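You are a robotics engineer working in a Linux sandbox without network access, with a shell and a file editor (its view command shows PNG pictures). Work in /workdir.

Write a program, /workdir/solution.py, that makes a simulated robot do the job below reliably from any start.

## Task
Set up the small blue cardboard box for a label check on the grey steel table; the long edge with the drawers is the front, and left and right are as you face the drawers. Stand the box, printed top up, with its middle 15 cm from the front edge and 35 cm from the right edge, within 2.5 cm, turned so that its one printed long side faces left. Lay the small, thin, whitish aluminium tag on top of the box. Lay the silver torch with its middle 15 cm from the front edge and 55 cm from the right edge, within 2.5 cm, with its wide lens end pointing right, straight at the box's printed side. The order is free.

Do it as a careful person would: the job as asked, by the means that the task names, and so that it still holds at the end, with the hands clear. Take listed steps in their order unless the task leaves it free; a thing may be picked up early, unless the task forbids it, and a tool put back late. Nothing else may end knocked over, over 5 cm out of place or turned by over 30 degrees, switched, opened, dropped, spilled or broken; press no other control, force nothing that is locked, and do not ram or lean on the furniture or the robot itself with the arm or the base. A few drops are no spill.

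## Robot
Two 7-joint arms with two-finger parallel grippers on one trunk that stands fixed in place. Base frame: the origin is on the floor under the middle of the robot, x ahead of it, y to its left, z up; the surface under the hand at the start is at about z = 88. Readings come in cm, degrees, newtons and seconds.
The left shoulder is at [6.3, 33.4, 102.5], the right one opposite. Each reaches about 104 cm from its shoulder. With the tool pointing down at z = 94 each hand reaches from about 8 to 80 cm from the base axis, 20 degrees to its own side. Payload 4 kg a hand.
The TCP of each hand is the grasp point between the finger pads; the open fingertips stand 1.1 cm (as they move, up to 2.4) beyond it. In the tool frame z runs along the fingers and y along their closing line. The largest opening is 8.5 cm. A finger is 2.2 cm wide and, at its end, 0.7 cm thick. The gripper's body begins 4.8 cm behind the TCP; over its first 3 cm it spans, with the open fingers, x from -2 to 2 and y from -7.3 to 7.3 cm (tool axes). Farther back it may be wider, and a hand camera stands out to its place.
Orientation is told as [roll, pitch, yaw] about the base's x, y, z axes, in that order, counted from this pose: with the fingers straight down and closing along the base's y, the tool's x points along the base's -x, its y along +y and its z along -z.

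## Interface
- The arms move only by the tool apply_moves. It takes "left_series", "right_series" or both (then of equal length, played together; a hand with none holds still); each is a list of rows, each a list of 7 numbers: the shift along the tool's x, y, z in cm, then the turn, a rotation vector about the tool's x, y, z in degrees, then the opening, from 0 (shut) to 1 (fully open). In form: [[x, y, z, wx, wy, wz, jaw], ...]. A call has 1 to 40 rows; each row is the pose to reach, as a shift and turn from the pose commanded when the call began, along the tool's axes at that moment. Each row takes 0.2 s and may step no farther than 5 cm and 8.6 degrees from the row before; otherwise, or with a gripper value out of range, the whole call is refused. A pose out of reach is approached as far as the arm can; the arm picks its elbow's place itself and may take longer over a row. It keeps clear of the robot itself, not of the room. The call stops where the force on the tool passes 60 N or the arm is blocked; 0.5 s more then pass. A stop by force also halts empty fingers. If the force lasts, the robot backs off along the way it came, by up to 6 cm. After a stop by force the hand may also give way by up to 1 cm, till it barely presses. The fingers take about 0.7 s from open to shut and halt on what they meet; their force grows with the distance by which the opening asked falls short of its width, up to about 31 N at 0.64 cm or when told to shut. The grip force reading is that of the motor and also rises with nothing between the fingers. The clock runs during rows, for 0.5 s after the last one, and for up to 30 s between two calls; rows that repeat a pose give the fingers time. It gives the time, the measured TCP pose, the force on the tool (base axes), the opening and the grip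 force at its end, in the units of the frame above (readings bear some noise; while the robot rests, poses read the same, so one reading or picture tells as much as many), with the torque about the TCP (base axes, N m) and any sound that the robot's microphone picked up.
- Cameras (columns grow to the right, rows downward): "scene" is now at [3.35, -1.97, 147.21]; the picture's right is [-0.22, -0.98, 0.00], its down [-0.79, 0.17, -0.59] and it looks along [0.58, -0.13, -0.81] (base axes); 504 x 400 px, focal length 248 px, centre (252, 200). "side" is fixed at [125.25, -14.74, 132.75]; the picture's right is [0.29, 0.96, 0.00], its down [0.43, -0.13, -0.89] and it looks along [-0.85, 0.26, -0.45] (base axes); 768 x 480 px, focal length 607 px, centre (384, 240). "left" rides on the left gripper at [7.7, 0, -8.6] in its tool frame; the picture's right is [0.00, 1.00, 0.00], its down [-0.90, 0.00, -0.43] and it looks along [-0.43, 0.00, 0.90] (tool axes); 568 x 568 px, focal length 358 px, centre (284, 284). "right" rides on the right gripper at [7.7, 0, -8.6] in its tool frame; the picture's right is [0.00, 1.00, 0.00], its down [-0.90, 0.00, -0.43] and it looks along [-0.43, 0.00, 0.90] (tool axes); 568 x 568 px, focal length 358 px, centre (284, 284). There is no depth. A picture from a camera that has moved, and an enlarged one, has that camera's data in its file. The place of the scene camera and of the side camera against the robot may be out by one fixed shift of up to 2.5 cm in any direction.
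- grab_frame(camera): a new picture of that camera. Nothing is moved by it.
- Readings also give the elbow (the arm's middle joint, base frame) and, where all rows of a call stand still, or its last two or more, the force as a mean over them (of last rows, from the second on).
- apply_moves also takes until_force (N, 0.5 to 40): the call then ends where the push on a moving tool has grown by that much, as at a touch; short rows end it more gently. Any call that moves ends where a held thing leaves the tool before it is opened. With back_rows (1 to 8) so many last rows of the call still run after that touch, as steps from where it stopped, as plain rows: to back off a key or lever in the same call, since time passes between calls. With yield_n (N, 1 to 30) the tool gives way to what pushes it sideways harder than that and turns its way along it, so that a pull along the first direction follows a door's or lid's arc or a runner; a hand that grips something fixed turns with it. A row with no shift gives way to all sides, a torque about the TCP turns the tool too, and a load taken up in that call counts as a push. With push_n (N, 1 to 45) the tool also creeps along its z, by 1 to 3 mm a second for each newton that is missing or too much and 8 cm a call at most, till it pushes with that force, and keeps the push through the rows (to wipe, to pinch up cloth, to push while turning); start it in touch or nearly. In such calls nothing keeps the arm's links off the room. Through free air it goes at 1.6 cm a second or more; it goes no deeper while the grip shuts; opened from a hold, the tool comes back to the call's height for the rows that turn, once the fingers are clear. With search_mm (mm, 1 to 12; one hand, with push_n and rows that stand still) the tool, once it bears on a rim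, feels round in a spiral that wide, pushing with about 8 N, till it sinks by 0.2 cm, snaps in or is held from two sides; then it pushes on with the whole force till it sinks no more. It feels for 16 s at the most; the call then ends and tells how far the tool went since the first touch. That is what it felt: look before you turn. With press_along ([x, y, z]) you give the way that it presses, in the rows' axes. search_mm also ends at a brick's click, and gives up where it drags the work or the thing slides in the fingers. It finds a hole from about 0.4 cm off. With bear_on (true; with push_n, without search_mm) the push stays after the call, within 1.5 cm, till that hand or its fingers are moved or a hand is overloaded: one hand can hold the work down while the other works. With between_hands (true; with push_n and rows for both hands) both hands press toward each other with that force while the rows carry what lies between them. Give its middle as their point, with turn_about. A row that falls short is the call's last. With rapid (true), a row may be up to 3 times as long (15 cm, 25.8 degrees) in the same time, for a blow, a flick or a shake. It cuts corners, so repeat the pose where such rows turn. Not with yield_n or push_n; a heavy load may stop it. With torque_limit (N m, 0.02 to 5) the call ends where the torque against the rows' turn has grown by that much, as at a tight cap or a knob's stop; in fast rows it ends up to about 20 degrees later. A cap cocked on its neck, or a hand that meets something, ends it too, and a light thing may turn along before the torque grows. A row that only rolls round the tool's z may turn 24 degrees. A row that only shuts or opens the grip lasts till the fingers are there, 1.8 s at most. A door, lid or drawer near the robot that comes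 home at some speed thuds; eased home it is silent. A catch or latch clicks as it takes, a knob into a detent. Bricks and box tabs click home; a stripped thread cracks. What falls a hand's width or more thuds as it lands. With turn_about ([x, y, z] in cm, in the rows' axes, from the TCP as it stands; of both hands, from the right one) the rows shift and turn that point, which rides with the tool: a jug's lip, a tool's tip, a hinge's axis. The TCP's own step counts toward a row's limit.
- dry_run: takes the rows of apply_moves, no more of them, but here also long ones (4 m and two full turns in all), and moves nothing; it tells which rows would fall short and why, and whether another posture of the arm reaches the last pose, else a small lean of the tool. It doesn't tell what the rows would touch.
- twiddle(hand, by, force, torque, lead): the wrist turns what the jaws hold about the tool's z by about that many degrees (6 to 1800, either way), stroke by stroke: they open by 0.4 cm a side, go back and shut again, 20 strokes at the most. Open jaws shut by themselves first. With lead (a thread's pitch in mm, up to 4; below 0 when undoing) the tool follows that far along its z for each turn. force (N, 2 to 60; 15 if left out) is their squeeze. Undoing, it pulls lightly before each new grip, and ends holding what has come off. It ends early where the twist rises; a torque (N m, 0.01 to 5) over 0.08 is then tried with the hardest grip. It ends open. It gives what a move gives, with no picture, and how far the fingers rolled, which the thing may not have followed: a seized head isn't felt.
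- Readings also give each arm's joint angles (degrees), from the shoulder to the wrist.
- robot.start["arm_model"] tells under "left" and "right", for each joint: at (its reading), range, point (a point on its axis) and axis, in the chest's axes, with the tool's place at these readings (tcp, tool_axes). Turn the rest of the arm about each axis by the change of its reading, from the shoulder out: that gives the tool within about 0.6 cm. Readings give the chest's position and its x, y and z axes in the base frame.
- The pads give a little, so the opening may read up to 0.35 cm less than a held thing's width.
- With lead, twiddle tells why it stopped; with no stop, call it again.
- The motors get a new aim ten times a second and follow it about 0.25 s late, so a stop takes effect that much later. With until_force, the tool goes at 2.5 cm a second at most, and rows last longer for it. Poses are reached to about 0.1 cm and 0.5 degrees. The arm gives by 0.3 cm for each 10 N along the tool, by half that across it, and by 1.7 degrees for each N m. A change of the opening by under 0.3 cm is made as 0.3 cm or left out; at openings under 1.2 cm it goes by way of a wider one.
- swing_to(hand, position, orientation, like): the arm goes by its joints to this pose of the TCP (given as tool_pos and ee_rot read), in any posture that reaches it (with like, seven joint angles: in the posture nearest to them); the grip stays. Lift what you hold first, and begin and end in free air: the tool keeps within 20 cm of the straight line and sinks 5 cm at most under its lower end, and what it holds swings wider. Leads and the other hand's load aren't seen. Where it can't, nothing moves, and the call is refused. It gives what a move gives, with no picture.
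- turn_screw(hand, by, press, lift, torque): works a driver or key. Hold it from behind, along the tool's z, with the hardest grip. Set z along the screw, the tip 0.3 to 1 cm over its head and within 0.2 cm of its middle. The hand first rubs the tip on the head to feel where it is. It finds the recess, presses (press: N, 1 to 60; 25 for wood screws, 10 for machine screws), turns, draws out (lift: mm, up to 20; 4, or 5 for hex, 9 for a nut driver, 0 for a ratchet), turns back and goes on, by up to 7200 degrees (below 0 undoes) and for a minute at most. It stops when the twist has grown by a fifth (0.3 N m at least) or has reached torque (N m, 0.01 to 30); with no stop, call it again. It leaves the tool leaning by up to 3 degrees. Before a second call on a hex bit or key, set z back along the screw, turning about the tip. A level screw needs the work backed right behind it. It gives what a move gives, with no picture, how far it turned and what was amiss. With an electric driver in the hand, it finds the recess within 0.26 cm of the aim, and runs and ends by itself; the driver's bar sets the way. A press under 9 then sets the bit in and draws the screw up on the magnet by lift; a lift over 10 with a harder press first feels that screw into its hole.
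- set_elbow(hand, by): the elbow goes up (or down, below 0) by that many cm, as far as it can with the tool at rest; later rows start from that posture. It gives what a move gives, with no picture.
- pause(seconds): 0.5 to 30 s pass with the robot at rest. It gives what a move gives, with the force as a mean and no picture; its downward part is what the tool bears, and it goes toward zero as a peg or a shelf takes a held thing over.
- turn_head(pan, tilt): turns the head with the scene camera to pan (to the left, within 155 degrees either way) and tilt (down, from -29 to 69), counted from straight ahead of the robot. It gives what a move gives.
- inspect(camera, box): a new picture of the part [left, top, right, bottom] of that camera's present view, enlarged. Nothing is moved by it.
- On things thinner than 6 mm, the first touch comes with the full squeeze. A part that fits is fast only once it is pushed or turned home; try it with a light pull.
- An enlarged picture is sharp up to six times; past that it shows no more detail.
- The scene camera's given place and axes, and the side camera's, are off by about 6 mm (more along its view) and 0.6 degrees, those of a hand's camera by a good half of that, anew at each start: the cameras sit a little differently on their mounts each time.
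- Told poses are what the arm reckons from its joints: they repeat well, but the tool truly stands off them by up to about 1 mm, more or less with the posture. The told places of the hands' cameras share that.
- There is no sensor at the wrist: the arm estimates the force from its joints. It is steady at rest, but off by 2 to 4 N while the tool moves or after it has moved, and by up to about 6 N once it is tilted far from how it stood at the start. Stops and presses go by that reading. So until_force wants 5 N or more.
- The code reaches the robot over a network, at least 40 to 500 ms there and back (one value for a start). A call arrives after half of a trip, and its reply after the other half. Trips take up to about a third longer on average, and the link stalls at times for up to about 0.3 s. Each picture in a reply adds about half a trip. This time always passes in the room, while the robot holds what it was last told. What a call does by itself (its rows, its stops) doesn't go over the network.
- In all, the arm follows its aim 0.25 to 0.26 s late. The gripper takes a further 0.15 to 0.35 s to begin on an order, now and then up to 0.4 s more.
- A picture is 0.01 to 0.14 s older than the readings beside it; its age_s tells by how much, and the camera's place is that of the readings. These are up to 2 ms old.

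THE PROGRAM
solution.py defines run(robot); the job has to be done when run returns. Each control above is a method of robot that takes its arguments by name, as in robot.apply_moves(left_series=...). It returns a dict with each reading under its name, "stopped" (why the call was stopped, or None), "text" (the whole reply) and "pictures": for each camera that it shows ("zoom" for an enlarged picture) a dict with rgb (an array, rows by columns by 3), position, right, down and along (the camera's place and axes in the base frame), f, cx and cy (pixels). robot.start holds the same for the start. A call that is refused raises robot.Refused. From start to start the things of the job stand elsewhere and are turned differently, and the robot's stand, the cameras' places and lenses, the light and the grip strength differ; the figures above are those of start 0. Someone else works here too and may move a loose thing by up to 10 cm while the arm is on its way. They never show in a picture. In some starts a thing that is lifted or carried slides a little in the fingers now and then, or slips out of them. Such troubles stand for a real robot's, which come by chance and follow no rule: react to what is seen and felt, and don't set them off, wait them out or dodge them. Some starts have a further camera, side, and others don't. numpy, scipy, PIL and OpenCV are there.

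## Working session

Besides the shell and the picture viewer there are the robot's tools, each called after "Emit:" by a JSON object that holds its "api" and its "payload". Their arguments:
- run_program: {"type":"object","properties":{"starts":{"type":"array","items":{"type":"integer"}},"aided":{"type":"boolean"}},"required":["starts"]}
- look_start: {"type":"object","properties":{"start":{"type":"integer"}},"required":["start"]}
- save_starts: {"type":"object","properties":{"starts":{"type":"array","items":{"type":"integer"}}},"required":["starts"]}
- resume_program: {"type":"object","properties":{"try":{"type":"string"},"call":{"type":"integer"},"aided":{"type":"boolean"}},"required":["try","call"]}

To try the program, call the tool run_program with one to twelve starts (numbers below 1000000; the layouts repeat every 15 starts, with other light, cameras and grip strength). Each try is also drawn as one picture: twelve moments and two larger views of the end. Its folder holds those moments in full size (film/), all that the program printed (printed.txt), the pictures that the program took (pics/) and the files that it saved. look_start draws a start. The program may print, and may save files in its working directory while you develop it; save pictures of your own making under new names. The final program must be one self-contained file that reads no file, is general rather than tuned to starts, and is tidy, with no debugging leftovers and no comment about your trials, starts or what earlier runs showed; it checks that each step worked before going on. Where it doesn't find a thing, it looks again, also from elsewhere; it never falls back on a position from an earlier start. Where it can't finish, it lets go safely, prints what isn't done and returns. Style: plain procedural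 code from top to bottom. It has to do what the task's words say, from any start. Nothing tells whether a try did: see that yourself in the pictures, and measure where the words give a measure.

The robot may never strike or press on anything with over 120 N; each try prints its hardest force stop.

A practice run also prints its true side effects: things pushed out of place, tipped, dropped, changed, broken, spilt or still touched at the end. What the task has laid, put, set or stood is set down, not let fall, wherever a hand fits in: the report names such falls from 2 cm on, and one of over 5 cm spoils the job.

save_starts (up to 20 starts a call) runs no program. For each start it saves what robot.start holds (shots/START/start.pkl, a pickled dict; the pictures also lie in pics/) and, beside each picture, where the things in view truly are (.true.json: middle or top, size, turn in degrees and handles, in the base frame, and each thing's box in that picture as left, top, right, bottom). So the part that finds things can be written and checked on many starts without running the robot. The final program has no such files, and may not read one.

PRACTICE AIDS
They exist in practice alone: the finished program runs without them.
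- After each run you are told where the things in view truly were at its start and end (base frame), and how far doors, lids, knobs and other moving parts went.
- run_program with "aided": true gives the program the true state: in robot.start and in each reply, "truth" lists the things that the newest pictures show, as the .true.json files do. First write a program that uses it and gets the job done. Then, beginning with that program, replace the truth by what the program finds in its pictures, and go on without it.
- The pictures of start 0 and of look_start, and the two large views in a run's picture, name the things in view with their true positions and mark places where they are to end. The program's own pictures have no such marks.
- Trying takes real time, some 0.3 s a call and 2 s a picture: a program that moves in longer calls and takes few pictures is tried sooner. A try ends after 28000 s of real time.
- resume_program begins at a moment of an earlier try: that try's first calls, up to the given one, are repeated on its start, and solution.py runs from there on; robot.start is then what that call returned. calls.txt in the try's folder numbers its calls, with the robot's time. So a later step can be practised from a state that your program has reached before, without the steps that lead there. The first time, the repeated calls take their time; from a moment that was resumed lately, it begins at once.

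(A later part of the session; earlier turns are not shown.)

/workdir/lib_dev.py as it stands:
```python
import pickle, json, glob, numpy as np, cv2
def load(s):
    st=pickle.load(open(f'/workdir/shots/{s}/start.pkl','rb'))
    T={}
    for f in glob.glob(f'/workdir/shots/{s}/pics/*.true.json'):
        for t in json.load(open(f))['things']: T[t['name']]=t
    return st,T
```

```bash
cd /workdir && ls && wc main.py devtail.py && cat main.py
```

```text
devtail.py
exp_head.py
lib_dev.py
main.py
old
parts
pics
runs
shots
show.py
solution.py
start0
t1.py
t_at.py
t_col.py
t_eval.py
t_f.py
t_off.py
t_ov.py
t_plan.py
t_table.py
t_things.py
vis.py
  987  5867 46635 main.py
   85   558  4496 devtail.py
 1072  6425 51131 total
"""Set up the blue box, the aluminium tag and the torch for a label check.

Lengths are in cm and angles in degrees, in the base frame.
  table  [x, y, heading]        front right corner; heading runs left along the front edge.
                                (u, v) are the distances from the right and the front edge.
  thing  [x, y, z, heading]     middle of its underside; heading runs along its length. The
                                torch's points to the lens; the box's printed side faces
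                                heading - 90.
  pose   [x, y, z, yaw, pitch]  of a hand; a positive pitch leans the fingers toward its camera.
"""
import cv2
import numpy as np
from scipy.spatial import cKDTree
from scipy.spatial.transform import Rotation

# The job
TABLE_Z = 88.0
TABLE_SIZE = (110.0, 60.0)
TABLE_BEVEL = 0.3
SIZE = {"box": (9.0, 6.0, 5.0), "tag": (7.0, 4.0, 0.3), "torch": (16.7, 4.4, 4.4)}
TORCH_PROFILE = [(-8.3, 1.3), (-7.9, 1.5), (2.5, 1.5), (4.7, 2.17), (8.3, 2.2)]
GOAL = {"box": (35.0, 15.0, 90.0), "torch": (55.0, 15.0, 180.0)}
STRICT, LENIENT = (1.0, 3.0), (1.7, 6.0)    # distance and angle: just after setting down, and later
MOST_STEPS = 24

# The robot
HANDS = ("left", "right")
SHOULDER = {"left": np.array([6.0, 33.0, 102.5]), "right": np.array([6.0, -33.0, 102.5])}
PARKED = {"left": np.array([38.0, 45.0, 120.0, 135.0, 0.0]), "right": np.array([38.0, -45.0, 120.0, 225.0, 0.0])}
WRIST_TO_TCP = 31.0
REACH = 72.3
WIDE_OPEN = 8.5
CAMERA_AT = np.array([7.7, 0.0, -8.6])
CAMERA_AXES = np.array([[0.0, 1.0, 0.0], [-0.903, 0.0, -0.43], [-0.43, 0.0, 0.903]])
TRAVEL_Z = TABLE_Z + 12.0

# Seeing
MID_HEIGHT = {"box": 2.5, "tag": 0.3, "torch": 1.9}
BLUR = {"box": 0.25, "tag": 0.15, "torch": 0.2}
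LEAST_SCORE = {"box": 0.68, "tag": 0.45, "torch": 0.6}
WEAK_SIDE_ALLOWANCE = {"box": 0.6, "tag": 0.25, "torch": 1.0}
PRINT_CONTRAST = 0.06
CLUTTER_HEIGHT = 3.5

# Gripping. Ways to take each thing: (turn of the jaws, width, shift along it, opening before, cost)
GRIPS = {"box": [(0, 6.0, 0.0, 8.5, 0), (0, 6.0, 0.0, 7.3, 12), (0, 6.0, 2.8, 7.5, 25), (0, 6.0, -2.8, 7.5, 25)],
         "tag": [(0, 4.0, 0.0, 5.8, 0), (0, 4.0, 0.0, 5.1, 15), (90, 7.0, 0.0, 8.5, 30),
                 (0, 4.0, 2.0, 5.4, 40), (0, 4.0, -2.0, 5.4, 40)],
         "torch": [(0, 3.0, -2.5, 5.8, 0), (0, 3.0, -2.5, 4.4, 15), (0, 3.0, -5.2, 5.2, 30)]}
GRIP_HEIGHT = {"box": 2.8, "tag": 0.1, "torch": 1.8}
TIP_HEIGHT = {"box": 1.2, "tag": 0.0, "torch": 0.3}
SQUEEZE = {"box": 0.35, "tag": 1.0, "torch": 1.0}
PITCHES = range(0, 56, 5)
LIFTS = (2.0, 3.5, 5.0, 6.6)

state = {}


# ---------------------------------------------------------------- geometry

def wrap(angle, period=360.0):
    return (angle + period / 2) % period - period / 2


def unit(angle):
    return np.stack([np.cos(np.radians(angle)), np.sin(np.radians(angle))], -1)


def length(vectors):
    return np.linalg.norm(vectors, axis=-1)


def joined(vectors, *values):
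    """Append further coordinates to each vector."""
    return np.concatenate([vectors] + [np.broadcast_to(value, vectors.shape[:-1])[..., None] for value in values], -1)


def grid(*axes):
    return np.stack(np.meshgrid(*axes), -1).reshape(-1, len(axes)).astype(float)


def on_table(table, u, v):
    return table[:2] + np.multiply.outer(u, unit(table[2])) + np.multiply.outer(v, unit(table[2] - 90))


def from_edges(table, xy):
    return (xy - table[:2]) @ unit(table[2]), (xy - table[:2]) @ unit(table[2] - 90)


def inside_table(xy, margin=0.0):
    u, v = from_edges(state["table"], xy)
    return (np.minimum(u, v) > margin) & (u < TABLE_SIZE[0] - margin) & (v < TABLE_SIZE[1] - margin)


def thing_axes(thing):
    return np.array([[*unit(thing[3]), 0], [*unit(thing[3] + 90), 0], [0, 0, 1]])


def placed(points, thing):
    return points @ thing_axes(thing) + thing[:3]


def tool_axes(pose):
    """Rows are the tool's x, y and z."""
    cos, sin = unit(pose[4])
    ahead = unit(pose[3])
    return np.array([[*(-cos * ahead), sin], [-ahead[1], ahead[0], 0.0], [*(-sin * ahead), -cos]])


def backed(pose, by):
    """The pose drawn back along the fingers."""
    lean = unit(pose[..., 4])
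    back = joined(lean[..., 1:] * unit(pose[..., 3]), lean[..., 0], 0.0, 0.0)
    return pose + np.asarray(by)[..., None] * back


def raised(pose, by):
    return pose + np.array([0, 0, by, 0, 0])


def drawn_clear(pose, least=9.0):
    """The pose drawn back till the hand can travel freely."""
    return backed(pose, np.maximum(least, (TRAVEL_Z - pose[..., 2]) / unit(pose[..., 4])[..., 0]))


def tip_length(opening):
    """How far the fingertips stand beyond the TCP; they swing on an arc."""
    return np.sqrt(5.7 ** 2 - (opening / 2 - 0.6) ** 2) - 3.27


def arm_layout(hand, pose):
    """Distance and bearing of the wrist from the shoulder."""
    wrist = backed(pose, WRIST_TO_TCP)[..., :3] - SHOULDER[hand]
    return length(wrist), np.degrees(np.arctan2(wrist[..., 1], wrist[..., 0]))


def unwound(hand, pose):
    """The same pose with the yaw counted within the one turn that the wrist allows."""
    bearing = arm_layout(hand, pose)[1]
    return joined(pose[..., :3], bearing + (pose[..., 3] - bearing) % 360, pose[..., 4])


def strain(hand, pose):
    """A cost that grows toward the arm's limits, and is infinite past them."""
    stretch, bearing = arm_layout(hand, pose)
    twist = abs(pose[..., 3] - bearing - 180)
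    ahead = backed(pose, WRIST_TO_TCP)[..., 0] - SHOULDER[hand][0]
    within = (stretch > 32) & (stretch < REACH) & (twist < 145) & (ahead > 15)
    return np.where(within, 2.5 * np.maximum(stretch - 67, 0) + 0.2 * np.maximum(twist - 110, 0), np.inf)


# ---------------------------------------------------------------- moving

def measured(hand):
    turn = Rotation.from_euler("xyz", state["reply"][hand + "_ee_rot"], degrees=True)
    return np.array(state["reply"][hand + "_tool_pos"], float), turn.apply(np.diag([-1.0, 1.0, -1.0]))


def hand_pose(hand):
    position, axes = measured(hand)
    pose = np.r_[position, np.degrees([np.arctan2(-axes[1, 0], axes[1, 1]), np.arcsin(axes[0, 2])])]
    roll = state["reply"][hand + "_joint angles"][6]
    expected = arm_layout(hand, pose)[1] + 180 + (roll if hand == "right" else -roll)
    pose[3] = expected + wrap(pose[3] - expected)
    return pose


def opening_of(hand):
    return state["reply"][hand + "_opening"]


def play(robot, hand, rows, opening, **options):
    jaw = min(opening / WIDE_OPEN, 1.0)
    series = [[float(value) for value in (*row, jaw)] for row in rows]
    state["reply"] = robot.apply_moves(**{hand + "_series": series}, **options)
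    return not state["reply"]["stopped"]


def move(robot, hand, poses, opening, step=4.0, turn=7.5, **options):
    """Go through the poses in straight lines. True if the hand got to the last one."""
    track = [hand_pose(hand)]
    for pose in poses:
        begin, change = track[-1], pose - track[-1]
        count = int(np.ceil(max(length(change[:3]) / step, length(change[3:]) / turn, 1)))
        track += [begin + change * (index + 1) / count for index in range(count)]
    del track[0]
    while track:
        position, axes = measured(hand)
        first_yaw, rows = track[0][3], []
        while track and len(rows) < 40 and abs(track[0][3] - first_yaw) < 150:
            pose = track.pop(0)
            spin = Rotation.from_matrix(axes @ tool_axes(pose).T).as_rotvec(degrees=True)
            rows.append([*(axes @ (pose[:3] - position)), *spin])
        if not play(robot, hand, rows, opening, **options):
            return False
    miss = hand_pose(hand) - poses[-1]
    return length(miss[:3]) < 0.8 and length(miss[3:]) < 3


def set_jaws(robot, hand, opening, rise=0.0):
    play(robot, hand, [[*(measured(hand)[1] @ [0, 0, rise]), 0, 0, 0]] * 3, opening)


def unfold(robot, hand):
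    """Park an arm by its joints, with the elbow up."""
    pose = PARKED[hand]
    bearing = arm_layout(hand, pose)[1]
    side = 1 if hand == "right" else -1
    posture = [side * bearing, 5, 0, 75, 0, 100, side * (pose[3] - bearing - 180)]
    try:
        state["reply"] = robot.swing_to(hand=hand, position=pose[:3].tolist(), like=[float(q) for q in posture],
                                        orientation=[0.0, 0.0, float(wrap(pose[3]))])
    except robot.Refused:
        move(robot, hand, [pose], WIDE_OPEN)


def withdraw(robot, hand):
    """Draw an empty hand back out of the things' height."""
    pose = hand_pose(hand)
    if pose[2] < TRAVEL_Z - 0.5:
        move(robot, hand, [drawn_clear(pose, 0.0)], opening_of(hand), step=2.0)


def travel(robot, hand, pose):
    """Bring an empty hand to a pose above the things, with the other one parked."""
    other = state["working"]
    if other not in (None, hand):
        withdraw(robot, other)
        move(robot, other, [np.r_[PARKED[other][:3], np.clip(hand_pose(other)[3], 90, 270), 0]], WIDE_OPEN)
    state["working"] = hand
    withdraw(robot, hand)
    if move(robot, hand, [pose], WIDE_OPEN):
        return True
    if not state["reply"]["stopped"] and hand_pose(hand)[2] > TRAVEL_Z - 1:
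        move(robot, hand, [drawn_clear(hand_pose(hand))], WIDE_OPEN)
        unfold(robot, hand)
        return move(robot, hand, [pose], WIDE_OPEN)
    return False


def lower(robot, hand, pose, opening, beyond):
    """Go down to the pose by feel, and up to `beyond` cm farther. Gives the height left over."""
    for force in (6, 9):
        if hand_pose(hand)[2] > pose[2] + 0.7:
            move(robot, hand, [backed(pose, 0.5 if beyond else 0.0)], opening, step=0.4, until_force=force)
    if beyond and hand_pose(hand)[2] < pose[2] + 0.7:
        for force in (5, 7):
            if hand_pose(hand)[2] > pose[2] + 0.15:
                move(robot, hand, [raised(pose, -beyond)], opening, step=0.1, until_force=force)
    return hand_pose(hand)[2] - pose[2]


# ---------------------------------------------------------------- pictures

def take_picture(robot, camera):
    picture = dict(robot.grab_frame(camera=camera)["pictures"][camera])
    if camera in HANDS:
        picture["opening"] = opening_of(camera)
    picture["cues"] = cues_of(picture)
    return picture


def cues_of(picture):
    """Brightness, blueness and redness against the table's grey, and the amount of fine detail."""
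    rgb = np.asarray(picture["rgb"], np.float32) + 8
    if state["table"] is not None:
        top = joined(on_table(state["table"], *grid(*(np.arange(2, size - 1) for size in TABLE_SIZE)).T), TABLE_Z)
        columns, rows = project(picture, top[visible(picture, top)]).astype(int).T
        if len(rows) > 50:
            rgb /= np.median(rgb[rows, columns] / rgb[rows, columns].mean(1, keepdims=True), 0)
    red, green, blue = cv2.split(rgb)
    shrink = min((picture["position"][2] - TABLE_Z) / 30, 1.0)
    light = cv2.resize(red + green + blue, None, fx=shrink, fy=shrink, interpolation=cv2.INTER_AREA)
    light = np.log(cv2.GaussianBlur(light, (0, 0), 0.9))
    bend = sum(second ** 2 for first in slopes(light) for second in slopes(first))
    detail = cv2.resize(bend / (bend + 18 * np.median(bend)), red.shape[::-1])
    return cv2.merge([red + green + blue, (blue - red) / (blue + red), (red - green) / (red + green), detail])


def disc(radius):
    return cv2.getStructuringElement(cv2.MORPH_ELLIPSE, (2 * round(radius) + 1,) * 2)


def project(picture, points):
    offset = points - picture["position"]
    scale = picture["f"] / np.maximum(offset @ picture["along"], 0.1)
    return np.stack([picture["cx"] - 0.5 + scale * (offset @ picture["right"]),
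                     picture["cy"] - 0.5 + scale * (offset @ picture["down"])], -1).astype(np.float32)


def visible(picture, points, margin=0.0):
    """Which points lie in the picture and are not behind the gripper."""
    column, row = np.moveaxis(project(picture, points), -1, 0)
    height, width = picture["rgb"].shape[:2]
    seen = (np.minimum(column, row) > margin) & (column < width - 1 - margin) & (row < height - 1 - margin)
    if "opening" in picture:
        tips = np.array([[x, picture["opening"] / 2, tip_length(picture["opening"])] for x in (1.1, -1.1)])
        tips = (tips - CAMERA_AT) @ CAMERA_AXES.T
        tips = picture["f"] * tips[:, :2] / tips[:, 2:]
        below, aside = row - picture["cy"] + margin, abs(column - picture["cx"]) + margin
        seen &= (below < 0.58 * picture["f"]) & ((below < tips[0, 1] - 14) | (aside < tips[1, 0] - 10))
    return seen


def view_of(picture, points, blur):
    """The four cues at a 2-D array of points, and where these are visible."""
    depth = (points[len(points) // 2, points.shape[1] // 2] - picture["position"]) @ picture["along"]
    pixels = max(blur * picture["f"] / max(depth, 10.0), 0.6)
    cues = cv2.GaussianBlur(picture["cues"], (0, 0), pixels)
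    view = cv2.remap(cues, project(picture, points), None, cv2.INTER_LINEAR, borderMode=cv2.BORDER_REPLICATE)
    brightness, *others = cv2.split(view)
    return np.log(brightness), *others, visible(picture, points, 1 + 1.5 * pixels).astype(np.float32)


def slopes(image):
    return cv2.Sobel(image, cv2.CV_32F, 1, 0, scale=0.125), cv2.Sobel(image, cv2.CV_32F, 0, 1, scale=0.125)


def edges(image, floor):
    """The gradient, scaled so that every clear edge counts about 1."""
    across, down = slopes(image)
    norm = np.sqrt(across ** 2 + down ** 2 + floor ** 2)
    return across / norm, down / norm


# ---------------------------------------------------------------- finding the table

def table_from_afar(picture):
    """Fit the table's rectangle. The front is the long edge that shows the dark drawers to the robot."""
    cell = 0.7
    u, v = np.meshgrid(np.arange(-130, 130, cell), np.arange(-10, 130, cell))
    long, short = (int(size / cell / 2) for size in TABLE_SIZE)
    best = (0.0, None)
    for heading in range(181):
        points = joined(on_table(np.array([0.0, 0.0, heading]), u, v), TABLE_Z)
        light, _, redness, _, seen = view_of(picture, points, 0.0)
        light_u, light_v = edges(light, 0.04)
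        red_u, red_v = edges(redness, 0.006)
        front = cv2.blur(seen * (light_v - abs(light_u)), (2 * long, 1))
        right = cv2.blur(seen * np.maximum(light_u - abs(light_v), abs(red_u) - abs(red_v)), (1, 2 * short))
        back = cv2.blur(seen * np.maximum(abs(light_v) - abs(light_u), abs(red_v) - abs(red_u)), (2 * long, 1))
        busy = cv2.blur(seen * (light_u ** 2 + light_v ** 2) + 0.3 * (1 - seen), (2 * long - 16, 2 * short - 16))
        score = (1.5 * np.roll(front, short, 0) + np.roll(right, long, 1) - busy
                 + 0.5 * np.roll(cv2.dilate(back, np.ones((9, 1))), -short, 0))[short:-short, long:-long]
        at = np.unravel_index(score.argmax(), score.shape)
< truncated lines 373-696 >
...0, yaw, pitch])
            for hand in HANDS:
                grasps.append({"hand": hand, "offset": offset, "yaw": yaw, "pitch": pitch, "width": width,
                               "opening": opening, "cost": cost + pitch, "key": (hand, turn, shift, opening, yaw)})
    return grasps


def holding(grasp, thing):
    """The hand's pose when it holds the thing by this grasp."""
    x, y, z = grasp["offset"]
    xy = thing[..., :2] + x * unit(thing[..., 3]) + y * unit(thing[..., 3] + 90)
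    return unwound(grasp["hand"], joined(xy, thing[..., 2] + z, thing[..., 3] + grasp["yaw"], grasp["pitch"]))


def effort(grasp, thing, goal):
    """The cost of taking a thing to a goal by this grasp, as far as reach and turning go."""
    pick, place = holding(grasp, thing), holding(grasp, goal)
    worst = [np.max([strain(grasp["hand"], p) for p in (pose, raised(pose, LIFTS[0]), drawn_clear(pose))], 0)
             for pose in (pick, place)]
    return grasp["cost"] + np.maximum(*worst) + abs(place[..., 3] - pick[..., 3]) / 12


def crowding(grasp, thing, others):
    """A cost for how near the open hand comes to other things; infinite where it would touch."""
    pose = holding(grasp, thing)
    points = np.vstack([gripper_points(backed(pose, by), grasp["opening"]) for by in (0, 1.5, 3, 5)])
    beside = {name: other for name, other in others.items() if other[2] + SIZE[name][2] > thing[2] + 0.1}
    gap = gap_to_things(points, beside)
    return np.inf if gap < 0.3 else 40 * max(0.9 - gap, 0) + 60 * max(1.0 - gap_to_clutter(points), 0)


def carry_path(name, grasp, thing, goal, others):
    """Poses from above the thing to above its goal: low, and higher only over what is in the way."""
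    spin = holding(grasp, goal)[3] - holding(grasp, thing)[3]
    count = int(max(length(goal[:2] - thing[:2]), abs(spin) / 8)) + 2
    stations = np.linspace(np.r_[thing[:2], TABLE_Z, thing[3]], np.r_[goal[:2], TABLE_Z, thing[3] + spin], count)
    lifts = np.full(count, LIFTS[-1])
    for index, station in enumerate(stations):
        for lift in LIFTS[:-1]:
            held = station + [0, 0, lift, 0]
            points = np.vstack([body_points(name, held), gripper_points(holding(grasp, held), grasp["width"])])
            if min(gap_to_things(points, others), gap_to_clutter(points)) > (1.2 if name == "tag" else 0.6):
                lifts[index] = lift
                break
    poses, high = holding(grasp, stations), np.flatnonzero(lifts > LIFTS[0])
    first, last = (max(high[0] - 1, 0), min(high[-1] + 1, count - 1)) if len(high) else (0, count - 1)
    # A thing that falls on an edge may turn over, so the high stretch is crossed in long rows.
    path = [raised(poses[index], LIFTS[0]) for index in [*range(0, first, 2), first] if first]
    path += [raised(poses[index], lifts.max()) for index in [first, *range(first, last, 4 if len(high) else 2), last]]
    path += [raised(poses[index], LIFTS[0]) for index in [*range(last, count - 1, 2), count - 1] if last < count - 1]


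def can_follow(hand, path):
    return abs(np.diff(path[:, 3])).max() < 90 and np.isfinite(strain(hand, path)).all()


def left_behind(name, others):
    """The other things, without one that rides along on the box."""
    return {other: place for other, place in others.items() if name != "box" or place[2] < TABLE_Z + 1}


def others_than(name, **changes):
    return {other: thing for other, thing in {**state["things"], **changes}.items() if other != name}


def plan_transfer(name, thing, goal, others):
    """The best (grasp, goal) that takes a thing to its goal in one go, or None."""
    goals = [goal, goal + [0, 0, 0, 180]] if name == "tag" else [goal]
    options = [(effort(grasp, thing, end) + 40 * state["failed"].count((name, grasp["key"]))
                + (0 if state["working"] in (None, grasp["hand"]) else 4), grasp, end)
               for grasp in grasps_for(name) for end in goals]
    staying = left_behind(name, others)
    best = (np.inf, None)
    for cost, grasp, end in sorted(options, key=lambda option: option[0]):
        if cost >= best[0]:
            break
        cost += crowding(grasp, thing, others) + crowding(grasp, end, staying)
        if cost < best[0] and can_follow(grasp["hand"], carry_path(name, grasp, thing, end, staying)):
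            best = (cost, (grasp, end))
    return best[1]


def plan_stopover(name, goal):
    """A (grasp, spot) that takes a thing to a clear spot from which its goal is in reach, or None."""
    thing, others = state["things"][name], others_than(name)
    u, v, heading = grid(range(12, 76, 4), range(8, 29, 3), range(0, 360, 15)).T
    spots = joined(on_table(state["table"], u, v), TABLE_Z, state["table"][2] + heading)
    ends = [goal, goal + [0, 0, 0, 180]] if name == "tag" else [goal]
    grasps = grasps_for(name)
    there = [effort(grasp, thing, spots) for grasp in grasps if np.isfinite(effort(grasp, thing, thing))]
    onward = [effort(grasp, spots, end) for grasp in grasps for end in ends if np.isfinite(effort(grasp, end, end))]
    if not there or not onward:
        return None
    costs = np.min(there, 0) + np.min(onward, 0) + (length(spots[:, :2] - thing[:2]) + length(spots[:, :2] - goal[:2])) / 2
    tries = 0
    for index in np.argsort(costs)[:np.isfinite(costs).sum()]:
        points = body_points(name, spots[index])
        room = min(gap_to_things(points, others), gap_to_clutter(points), gap_to_things(points, {"box": goal_of("box")}))
        if room > (4.5 if name == "torch" else 6.0) and inside_table(points[:, :2], 3.5).all():
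            plan = plan_transfer(name, thing, spots[index], others)
            tries += 1
            if plan or tries == 6:
                return plan
    return None


def goal_of(name):
    if name == "tag":
        return state["things"]["box"] + [0, 0, SIZE["box"][2], 0]
    u, v, heading = GOAL[name]
    return np.r_[on_table(state["table"], u, v), TABLE_Z, state["table"][2] + heading]


def in_place(name, tolerance=LENIENT):
    if name not in state["things"] or (name == "tag" and "box" not in state["things"]):
        return False
    thing, goal = state["things"][name], goal_of(name)
    if name == "tag":
        return bool((abs(thing_axes(goal) @ (thing[:3] - goal[:3])) < [1.8, 1.3, 0.5]).all())
    turned_right = abs(wrap(thing[3] - goal[3])) < tolerance[1] and (name != "box" or state["print"] != "unknown")
    return turned_right and length(thing[:2] - goal[:2]) < tolerance[0]


def can_be_taken(name, others):
    thing = state["things"][name]
    return any(np.isfinite(effort(grasp, thing, thing)) and np.isfinite(crowding(grasp, thing, others))
               for grasp in grasps_for(name))


def plan_step(name):
    """The next transfer (name, grasp, goal) that brings a thing nearer to its goal, or None."""
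    goal, others = goal_of(name), others_than(name)
    on_top = [other for other, place in others.items() if place[2] > TABLE_Z + 1]
    in_the_way = [other for other, place in others.items() if name != "tag" and other not in on_top
                  and (gap_to_things(body_points(name, goal), {other: place}) < 1.0
                       or not can_be_taken(other, {name: goal}))]
    wanted = in_the_way[0] if in_the_way else name
    plan = None if in_the_way else plan_transfer(name, state["things"][name], goal, others)
    plan = plan or plan_stopover(wanted, goal_of(wanted))
    if plan:
        return wanted, *plan
    place = state["things"][wanted]
    for neighbour in sorted(others_than(wanted), key=lambda other: length(state["things"][other][:2] - place[:2])):
        if gap_to_things(body_points(wanted, place), {neighbour: state["things"][neighbour]}) < 6:
            plan = plan_stopover(neighbour, goal_of(neighbour))
            if plan:
                return neighbour, *plan
    return None


# ---------------------------------------------------------------- handling

def approach(robot, name, grasp):
    """Bring the open fingers just above the thing, looking on the way. False if it has to be planned anew."""
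    hand, planned = grasp["hand"], {other: place.copy() for other, place in state["things"].items()}
    if not travel(robot, hand, drawn_clear(holding(grasp, planned[name]))):
        state["failed"].append((name, grasp["key"]))
        return False
    for last_look in (False, True):
        refresh(take_picture(robot, hand), name)
        for other, place in planned.items():
            shift = state["things"].get(other, place + 99) - place
            if length(shift[:3]) > (1.5 if other == name else 2.5) or abs(wrap(shift[3])) > 8:
                return False
        if not last_look:
            move(robot, hand, [backed(holding(grasp, state["things"][name]), 5.0)], grasp["opening"], step=2.0)
    return True


def grip(robot, name, grasp):
    """Lower the fingers round the thing and shut them. True if they hold something of its width."""
    hand, opening, width = grasp["hand"], grasp["opening"], grasp["width"]
    thing = state["things"][name]
    pose = holding(grasp, thing)
    move(robot, hand, [backed(pose, 4.5)], opening)
    if name == "tag":
        # The tips swing down as they shut: feel for the surface, then rise so that they just skim it.
        swing = (tip_length(width) - tip_length(opening)) * unit(pose[4])[0]
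        left = lower(robot, hand, raised(pose, -swing), opening, 0.8 if thing[2] < TABLE_Z + 1 else 0.1)
        set_jaws(robot, hand, opening, 0.4 * swing)
    else:
        left = lower(robot, hand, pose, opening, 0.0)
    if left > 0.6:
        return False
    set_jaws(robot, hand, width - SQUEEZE[name])
    return still_held(name, grasp) and opening_of(hand) < width + 0.4


def still_held(name, grasp):
    return opening_of(grasp["hand"]) > grasp["width"] - min(0.6 * SQUEEZE[name], 0.4)


def carry(robot, name, grasp, path):
    """Take the held thing along the path. False if it was lost or blocked."""
    hand, squeeze = grasp["hand"], grasp["width"] - SQUEEZE[name]
    return (move(robot, hand, path[:1], squeeze, step=1.5) and still_held(name, grasp)
            and move(robot, hand, path[1:], squeeze, step=4.4) and still_held(name, grasp))


def set_down(robot, name, grasp, pose):
    """Lower the held thing to the pose till it bears; on to the table if nothing is there to bear it."""
    squeeze, lowest = grasp["width"] - SQUEEZE[name], TABLE_Z + grasp["offset"][2]
    if lower(robot, grasp["hand"], pose, squeeze, 0.6) < -0.45 and pose[2] > lowest + 1:
        lower(robot, grasp["hand"], raised(pose, lowest - pose[2]), squeeze, 0.6)


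def deliver(robot, name, grasp, goal):
    """Bring the held thing to its goal, or back if the way is blocked. Notes where to look for it then."""
    hand, thing = grasp["hand"], state["things"][name]
    path = carry_path(name, grasp, thing, goal, left_behind(name, others_than(name)))
    if carry(robot, name, grasp, path):
        thing[:] = goal
    elif still_held(name, grasp):
        state["failed"].append((name, grasp["key"]))
        reached = length((path - hand_pose(hand)) * [1, 1, 1, 0.1, 0]).argmin()
        carry(robot, name, grasp, path[[reached, *range(reached, -1, -1)]])
        state["things"] = {name: thing}
    if still_held(name, grasp):
        set_down(robot, name, grasp, holding(grasp, thing))
    else:
        pose = hand_pose(hand)
        thing[:] = *pose[:2], TABLE_Z, pose[3] - grasp["yaw"]


def let_go(robot, name, grasp):
    """Lower what the hand still holds onto whatever lies below, then open."""
    if still_held(name, grasp):
        set_down(robot, name, grasp, hand_pose(grasp["hand"]))
    set_jaws(robot, grasp["hand"], grasp["opening"])


def transfer(robot, name, grasp, goal):
    """Move one thing to a goal and look at how it lies there."""
    hand, riding = grasp["hand"], name == "box" and state["things"].get("tag", goal)[2] > TABLE_Z + 1
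    if not approach(robot, name, grasp):
        return
    if grip(robot, name, grasp):
        state["held"] = (name, grasp)
        deliver(robot, name, grasp, goal)
        state["held"] = None
    else:
        state["failed"].append((name, grasp["key"]))
    set_jaws(robot, hand, grasp["opening"])
    if name == "box" and state["print"] == "seen":
        state["print"] = "carried"
    if riding:
        state["things"]["tag"] = goal_of("tag")
    pose = hand_pose(hand)
    move(robot, hand, [backed(pose, 4.5)], grasp["opening"], step=1.5)
    move(robot, hand, [drawn_clear(pose, 11.0)], WIDE_OPEN)
    refresh(take_picture(robot, hand), name)


def final_check(robot):
    """Look at the whole set-up from above, with the hands clear of it."""
    picture = look_over(robot, (27, 68), (4, 26))
    if picture:
        for name in SIZE:
            relocate(picture, name)
    return bool(picture) and all(in_place(name) for name in SIZE)


def do_job(robot):
    for hand in HANDS:
        unfold(robot, hand)
    pictures = find_table(robot)
    if not pictures:
        return False
    for picture in reversed(pictures):
        for name in SIZE:
            if name not in state["things"]:
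                locate(picture, name, picture["position"][:2], 36.0)
    search(robot)
    note_clutter(pictures)
    box_shifted, just_moved = False, None
    for count in range(MOST_STEPS):
        search(robot)
        if "box" not in state["things"]:
            return False
        to_do = [name for name in SIZE if name in state["things"]
                 and not in_place(name, STRICT if name == just_moved and count < MOST_STEPS / 2 else LENIENT)]
        just_moved = None
        if state["print"] == "unknown" or (state["print"] == "carried" and "box" not in to_do):
            check_print(robot)
        elif "tag" not in state["things"] and not box_shifted:
            # The tag may be hidden by the box.
            box_shifted = True
            plan = plan_stopover("box", goal_of("box"))
            if plan:
                transfer(robot, "box", *plan)
        elif to_do:
            step = next(filter(None, map(plan_step, to_do)), None)
            if not step:
                return False
            just_moved = step[0]
            transfer(robot, *step)
        elif final_check(robot):
            return True
    return False


def run(robot):
    lens = dict(robot.start["pictures"]["left"], position=np.zeros(3), opening=WIDE_OPEN)
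    state.update(reply=robot.start, lens=lens, table=None, things={}, clutter=None, print="unknown",
                 working=None, held=None, failed=[], views=[])
    try:
        done = do_job(robot)
    except robot.Refused as refusal:
        print("The robot refused a move:", refusal)
        done = False
    if done:
        print("Done: the box, the tag and the torch are in place.")
        return
    if state["held"]:
        let_go(robot, *state["held"])
    if state["working"]:
        withdraw(robot, state["working"])
    print("Not done:", ", ".join(name for name in SIZE if not in_place(name)) or "the final check")
```

```bash
cd /workdir && cat devtail.py && cat t_plan.py && cat show.py && ls runs
```

```text
# ======== development wrapper
import pickle, time as _time
_run = run
import builtins, traceback
_lines = []
def print(*a):
    _lines.append(" ".join(str(x) for x in a))
_N = {"parts box": "box", "aluminium plate": "tag", "torch": "torch"}
_T = {}
_log = []
np.set_printoptions(suppress=True, precision=2, linewidth=200)
def _truth(r):
    for t in r.get("truth") or []:
        _T[t["name"]] = t
    return [t["name"] for t in r.get("truth") or []]
def _tp(name):
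    t = [t for n, t in _T.items() if _N.get(n) == name]
    return (np.array([*t[0]["centre"][:2], t[0]["foot_top_z"][0], t[0]["yaw"]]), t[0]["tilt"]) if t else (None, None)
class _Proxy:
    def __init__(self, robot): self.r = robot; self.start = robot.start; self.Refused = robot.Refused; _truth(robot.start)
    def __getattr__(self, n):
        def call(**k):
            r = getattr(self.r, n)(**k)
            names = _truth(r)
            if n == "grab_frame":
                c = k["camera"]
                _log.append((_label[0], c, r["pictures"][c], list(_T.values()), {a: b for a, b in state["reply"].items() if a not in ("pictures", "truth")}, names))
                print("  picture", len(_log) - 1, c, _label[0])
            elif n in ("apply_moves", "swing_to"):
                h = k.get("hand") or ("left" if "left_series" in k else "right")
                old, state["reply"] = state["reply"], r
                extra = r["text"].split("head pan")[1].split("\n")[1:]
                print("    %5.1f" % r["t"], h[0], len(k.get(h + "_series", [])), k.get("until_force", ""), hand_pose(h), r[h + "_opening"], r[h + "_finger_force"], "Fz", r[h + "_ft_force"][2], np.round(r[h + "_joint angles"]).astype(int), " ".join(extra).replace("stopped in row","stop").replace("the force on the tool changed by as much as was asked","touch").split("; the commanded")[0][:160])
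            return r
        return call
_label = ["start"]
def _trace(fn, show):
    f = globals()[fn]
    def g(*a, **k):
        t = _time.process_time(); out = f(*a, **k)
        text = show(a, out)
        if text: print(" ", fn, text, "(%.1fs)" % (_time.process_time() - t))
        return out
    globals()[fn] = g
def _labelled(fn, text):
    f = globals()[fn]
    def g(*a, **k):
        old = _label[0]; _label[0] = text(a); print(fn.upper(), _label[0])
        try: return f(*a, **k)
        finally: _label[0] = old
    globals()[fn] = g
def _fs(a, out):
    tp, tilt = _tp(a[1])
    e = ""
    if tp is not None and out[2] is not None:
        d = out[2] - tp
        e = "ERR %s %.1f tilt %s" % (d[:3] @ thing_axes(tp).T, wrap(d[3], 360 if a[1] == "torch" else 180), tilt)
    uv = "" if out[2] is None else np.r_[from_edges(state["table"], out[2][:2]), out[2][2], wrap(out[2][3] - state["table"][2])]
    return "%s score %.2f share %.2f %s %s" % (a[1], out[0], out[1], uv, e)
def _tab(a, out):
    t = _T.get("marking out table")
    if t is None or out is None: return str(out)
    tt = np.r_[np.array(t["centre"][:2]) + 55 * unit(t["yaw"]) - 30 * unit(t["yaw"] + 90), t["yaw"] + 180]
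    return "%s ERR at goals %s %s" % (out, np.array(from_edges(tt, on_table(out, 35, 15))) - [35, 15], np.array(from_edges(tt, on_table(out, 55, 15))) - [55, 15])
_trace("find_shape", _fs)
_trace("table_from_afar", lambda a, o: str(o))
_trace("table_from_above", _tab)
_trace("print_contrast", lambda a, o: "side %d %s" % (a[2], o))
_trace("plan_step", lambda a, o: "%s -> %s" % (a[0], o and (o[0], " ".join(map(str, o[1]["key"])), int(o[1]["pitch"]), np.r_[from_edges(state["table"], o[2][:2]), o[2][2], wrap(o[2][3] - state["table"][2])])))
_trace("grip", lambda a, o: "OK" if o else "FAILED")
_trace("carry", lambda a, o: "OK" if o else "FAILED")
_trace("approach", lambda a, o: "OK" if o else "FAILED")
_labelled("transfer", lambda a: a[1]); _labelled("check_print", lambda a: "print"); _labelled("final_check", lambda a: "final")
def run(robot):
    try:
        _run(_Proxy(robot))
        builtins.print(_lines[-1])
    finally:
        if state.get("table") is not None:
            for n, t in state["things"].items(): print("believed", n, np.r_[from_edges(state["table"], t[:2]), t[2], wrap(t[3] - state["table"][2])])
        pickle.dump(_log, open("log.pkl", "wb"))
        open("log.txt", "w").write("\n".join(_lines) + "\n")
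        builtins.print(" ".join(l.split()[-1] if l[0] == "T" else l.split()[0] + "!" for l in _lines if l.startswith("TRANSFER") or "FAILED" in l), "| slips", sum("left the tool" in l for l in _lines))
import os; os.environ['OMP_NUM_THREADS']='1'; os.environ['OPENBLAS_NUM_THREADS']='1'
import main as S, numpy as np, sys, time
from t_off import truetable, tp, N
from lib_dev import load
from multiprocessing import Pool
from scipy.spatial import cKDTree
TR={s:load(s)[1] for s in range(15)}
def uv(t): return np.round(np.r_[S.from_edges(S.state['table'],t[:2]),S.wrap(t[3]-S.state['table'][2])]).astype(int).tolist()
def job(seed):
    rng=np.random.default_rng(seed); s=seed%15; T=TR[s]; tt=truetable(T['marking out table'])
    sb=tp(T['sanding block']); cl=S.placed(S.grid(np.linspace(-6,6,25),np.linspace(-3.2,3.2,14),[0]),sb)[:,:2]
    S.state.update(table=tt,things={N[n]:tp(t) for n,t in T.items() if n in N},print='seen',clutter=cKDTree(cl),failed=[],working=None)
    when=rng.integers(0,5); out=[]; who=list(S.SIZE)[rng.integers(3)]; t0=time.time()
    for k in range(14):
        th=S.state['things']
        if k==when:
            if who=='tag' and th['tag'][2]>90 and rng.random()<0.5: who='box'
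            for _ in range(200):
                d=np.r_[rng.uniform(4,10)*S.unit(rng.uniform(0,360)),0,rng.uniform(-30,30)]
                new=th[who]+d; new[2]=88; P=S.body_points(who,new)
                if S.inside_table(P[:,:2],1).all() and S.gap_to_clutter(P)>0.7 and S.gap_to_things(P,S.others_than(who))>0.5:
                    if who=='box' and th['tag'][2]>90: th['tag']=th['tag']+d
                    th[who]=new; out.append('*%s->%s'%(who,uv(new))); break
        todo=[n for n in S.SIZE if not S.in_place(n)]
        if not todo:
            if k>=when: return True,seed,out,time.time()-t0
            continue
        o=next(filter(None,map(S.plan_step,todo)),None)
        if not o: return False,seed,out+['NONE',{n:uv(t) for n,t in th.items()}],time.time()-t0
        out.append('%s:%s%d/%d%s'%(o[0],o[1]['hand'][0],o[1]['pitch'],o[1]['cost']-o[1]['pitch'],uv(o[2])))
        th[o[0]]=o[2].copy(); S.state['working']=o[1]['hand']
        if o[0]=='box' and th['tag'][2]>90: th['tag']=S.goal_of('tag')
    return False,seed,out,time.time()-t0
if __name__=='__main__':
    R=Pool(2).map(job,range(int(sys.argv[1])),5)
    print('ok',sum(r[0] for r in R),'of',len(R),'steps',np.bincount([len(r[2]) for r in R]),'max time',max(r[3] for r in R))
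    for r in [r for r in R if not r[0] or len(r[2])>8][:14]: print(r[0],r[1],*r[2])
import pickle, sys, numpy as np, cv2
L=pickle.load(open(f'runs/{sys.argv[1]}/log.pkl','rb'))
idx=[int(i) for i in sys.argv[2].split(',')]
W=int(sys.argv[3]) if len(sys.argv)>3 else 400
tiles=[]
for i in idx:
    im=np.ascontiguousarray(np.asarray(L[i][2]['rgb'],np.uint8)[...,::-1])
    im=cv2.resize(im,(W,W),interpolation=cv2.INTER_AREA)
    cv2.putText(im,f'{i} {L[i][0]} {L[i][1]}',(4,16),0,0.55,(0,255,255),1); tiles.append(im)
n=min(len(tiles),max(1,1600//W))
while len(tiles)%n: tiles.append(0*tiles[0])
cv2.imwrite('/tmp/show.png',np.vstack([np.hstack(tiles[i:i+n]) for i in range(0,len(tiles),n)]))
002_start0
003_start0
003_start2
005_start0
005_start6
006_start1
006_start3
006_start4
006_start5
006_start6
007_start4
008_start10
008_start11
008_start12
008_start13
008_start14
008_start2
008_start7
008_start8
008_start9
009_start7
```

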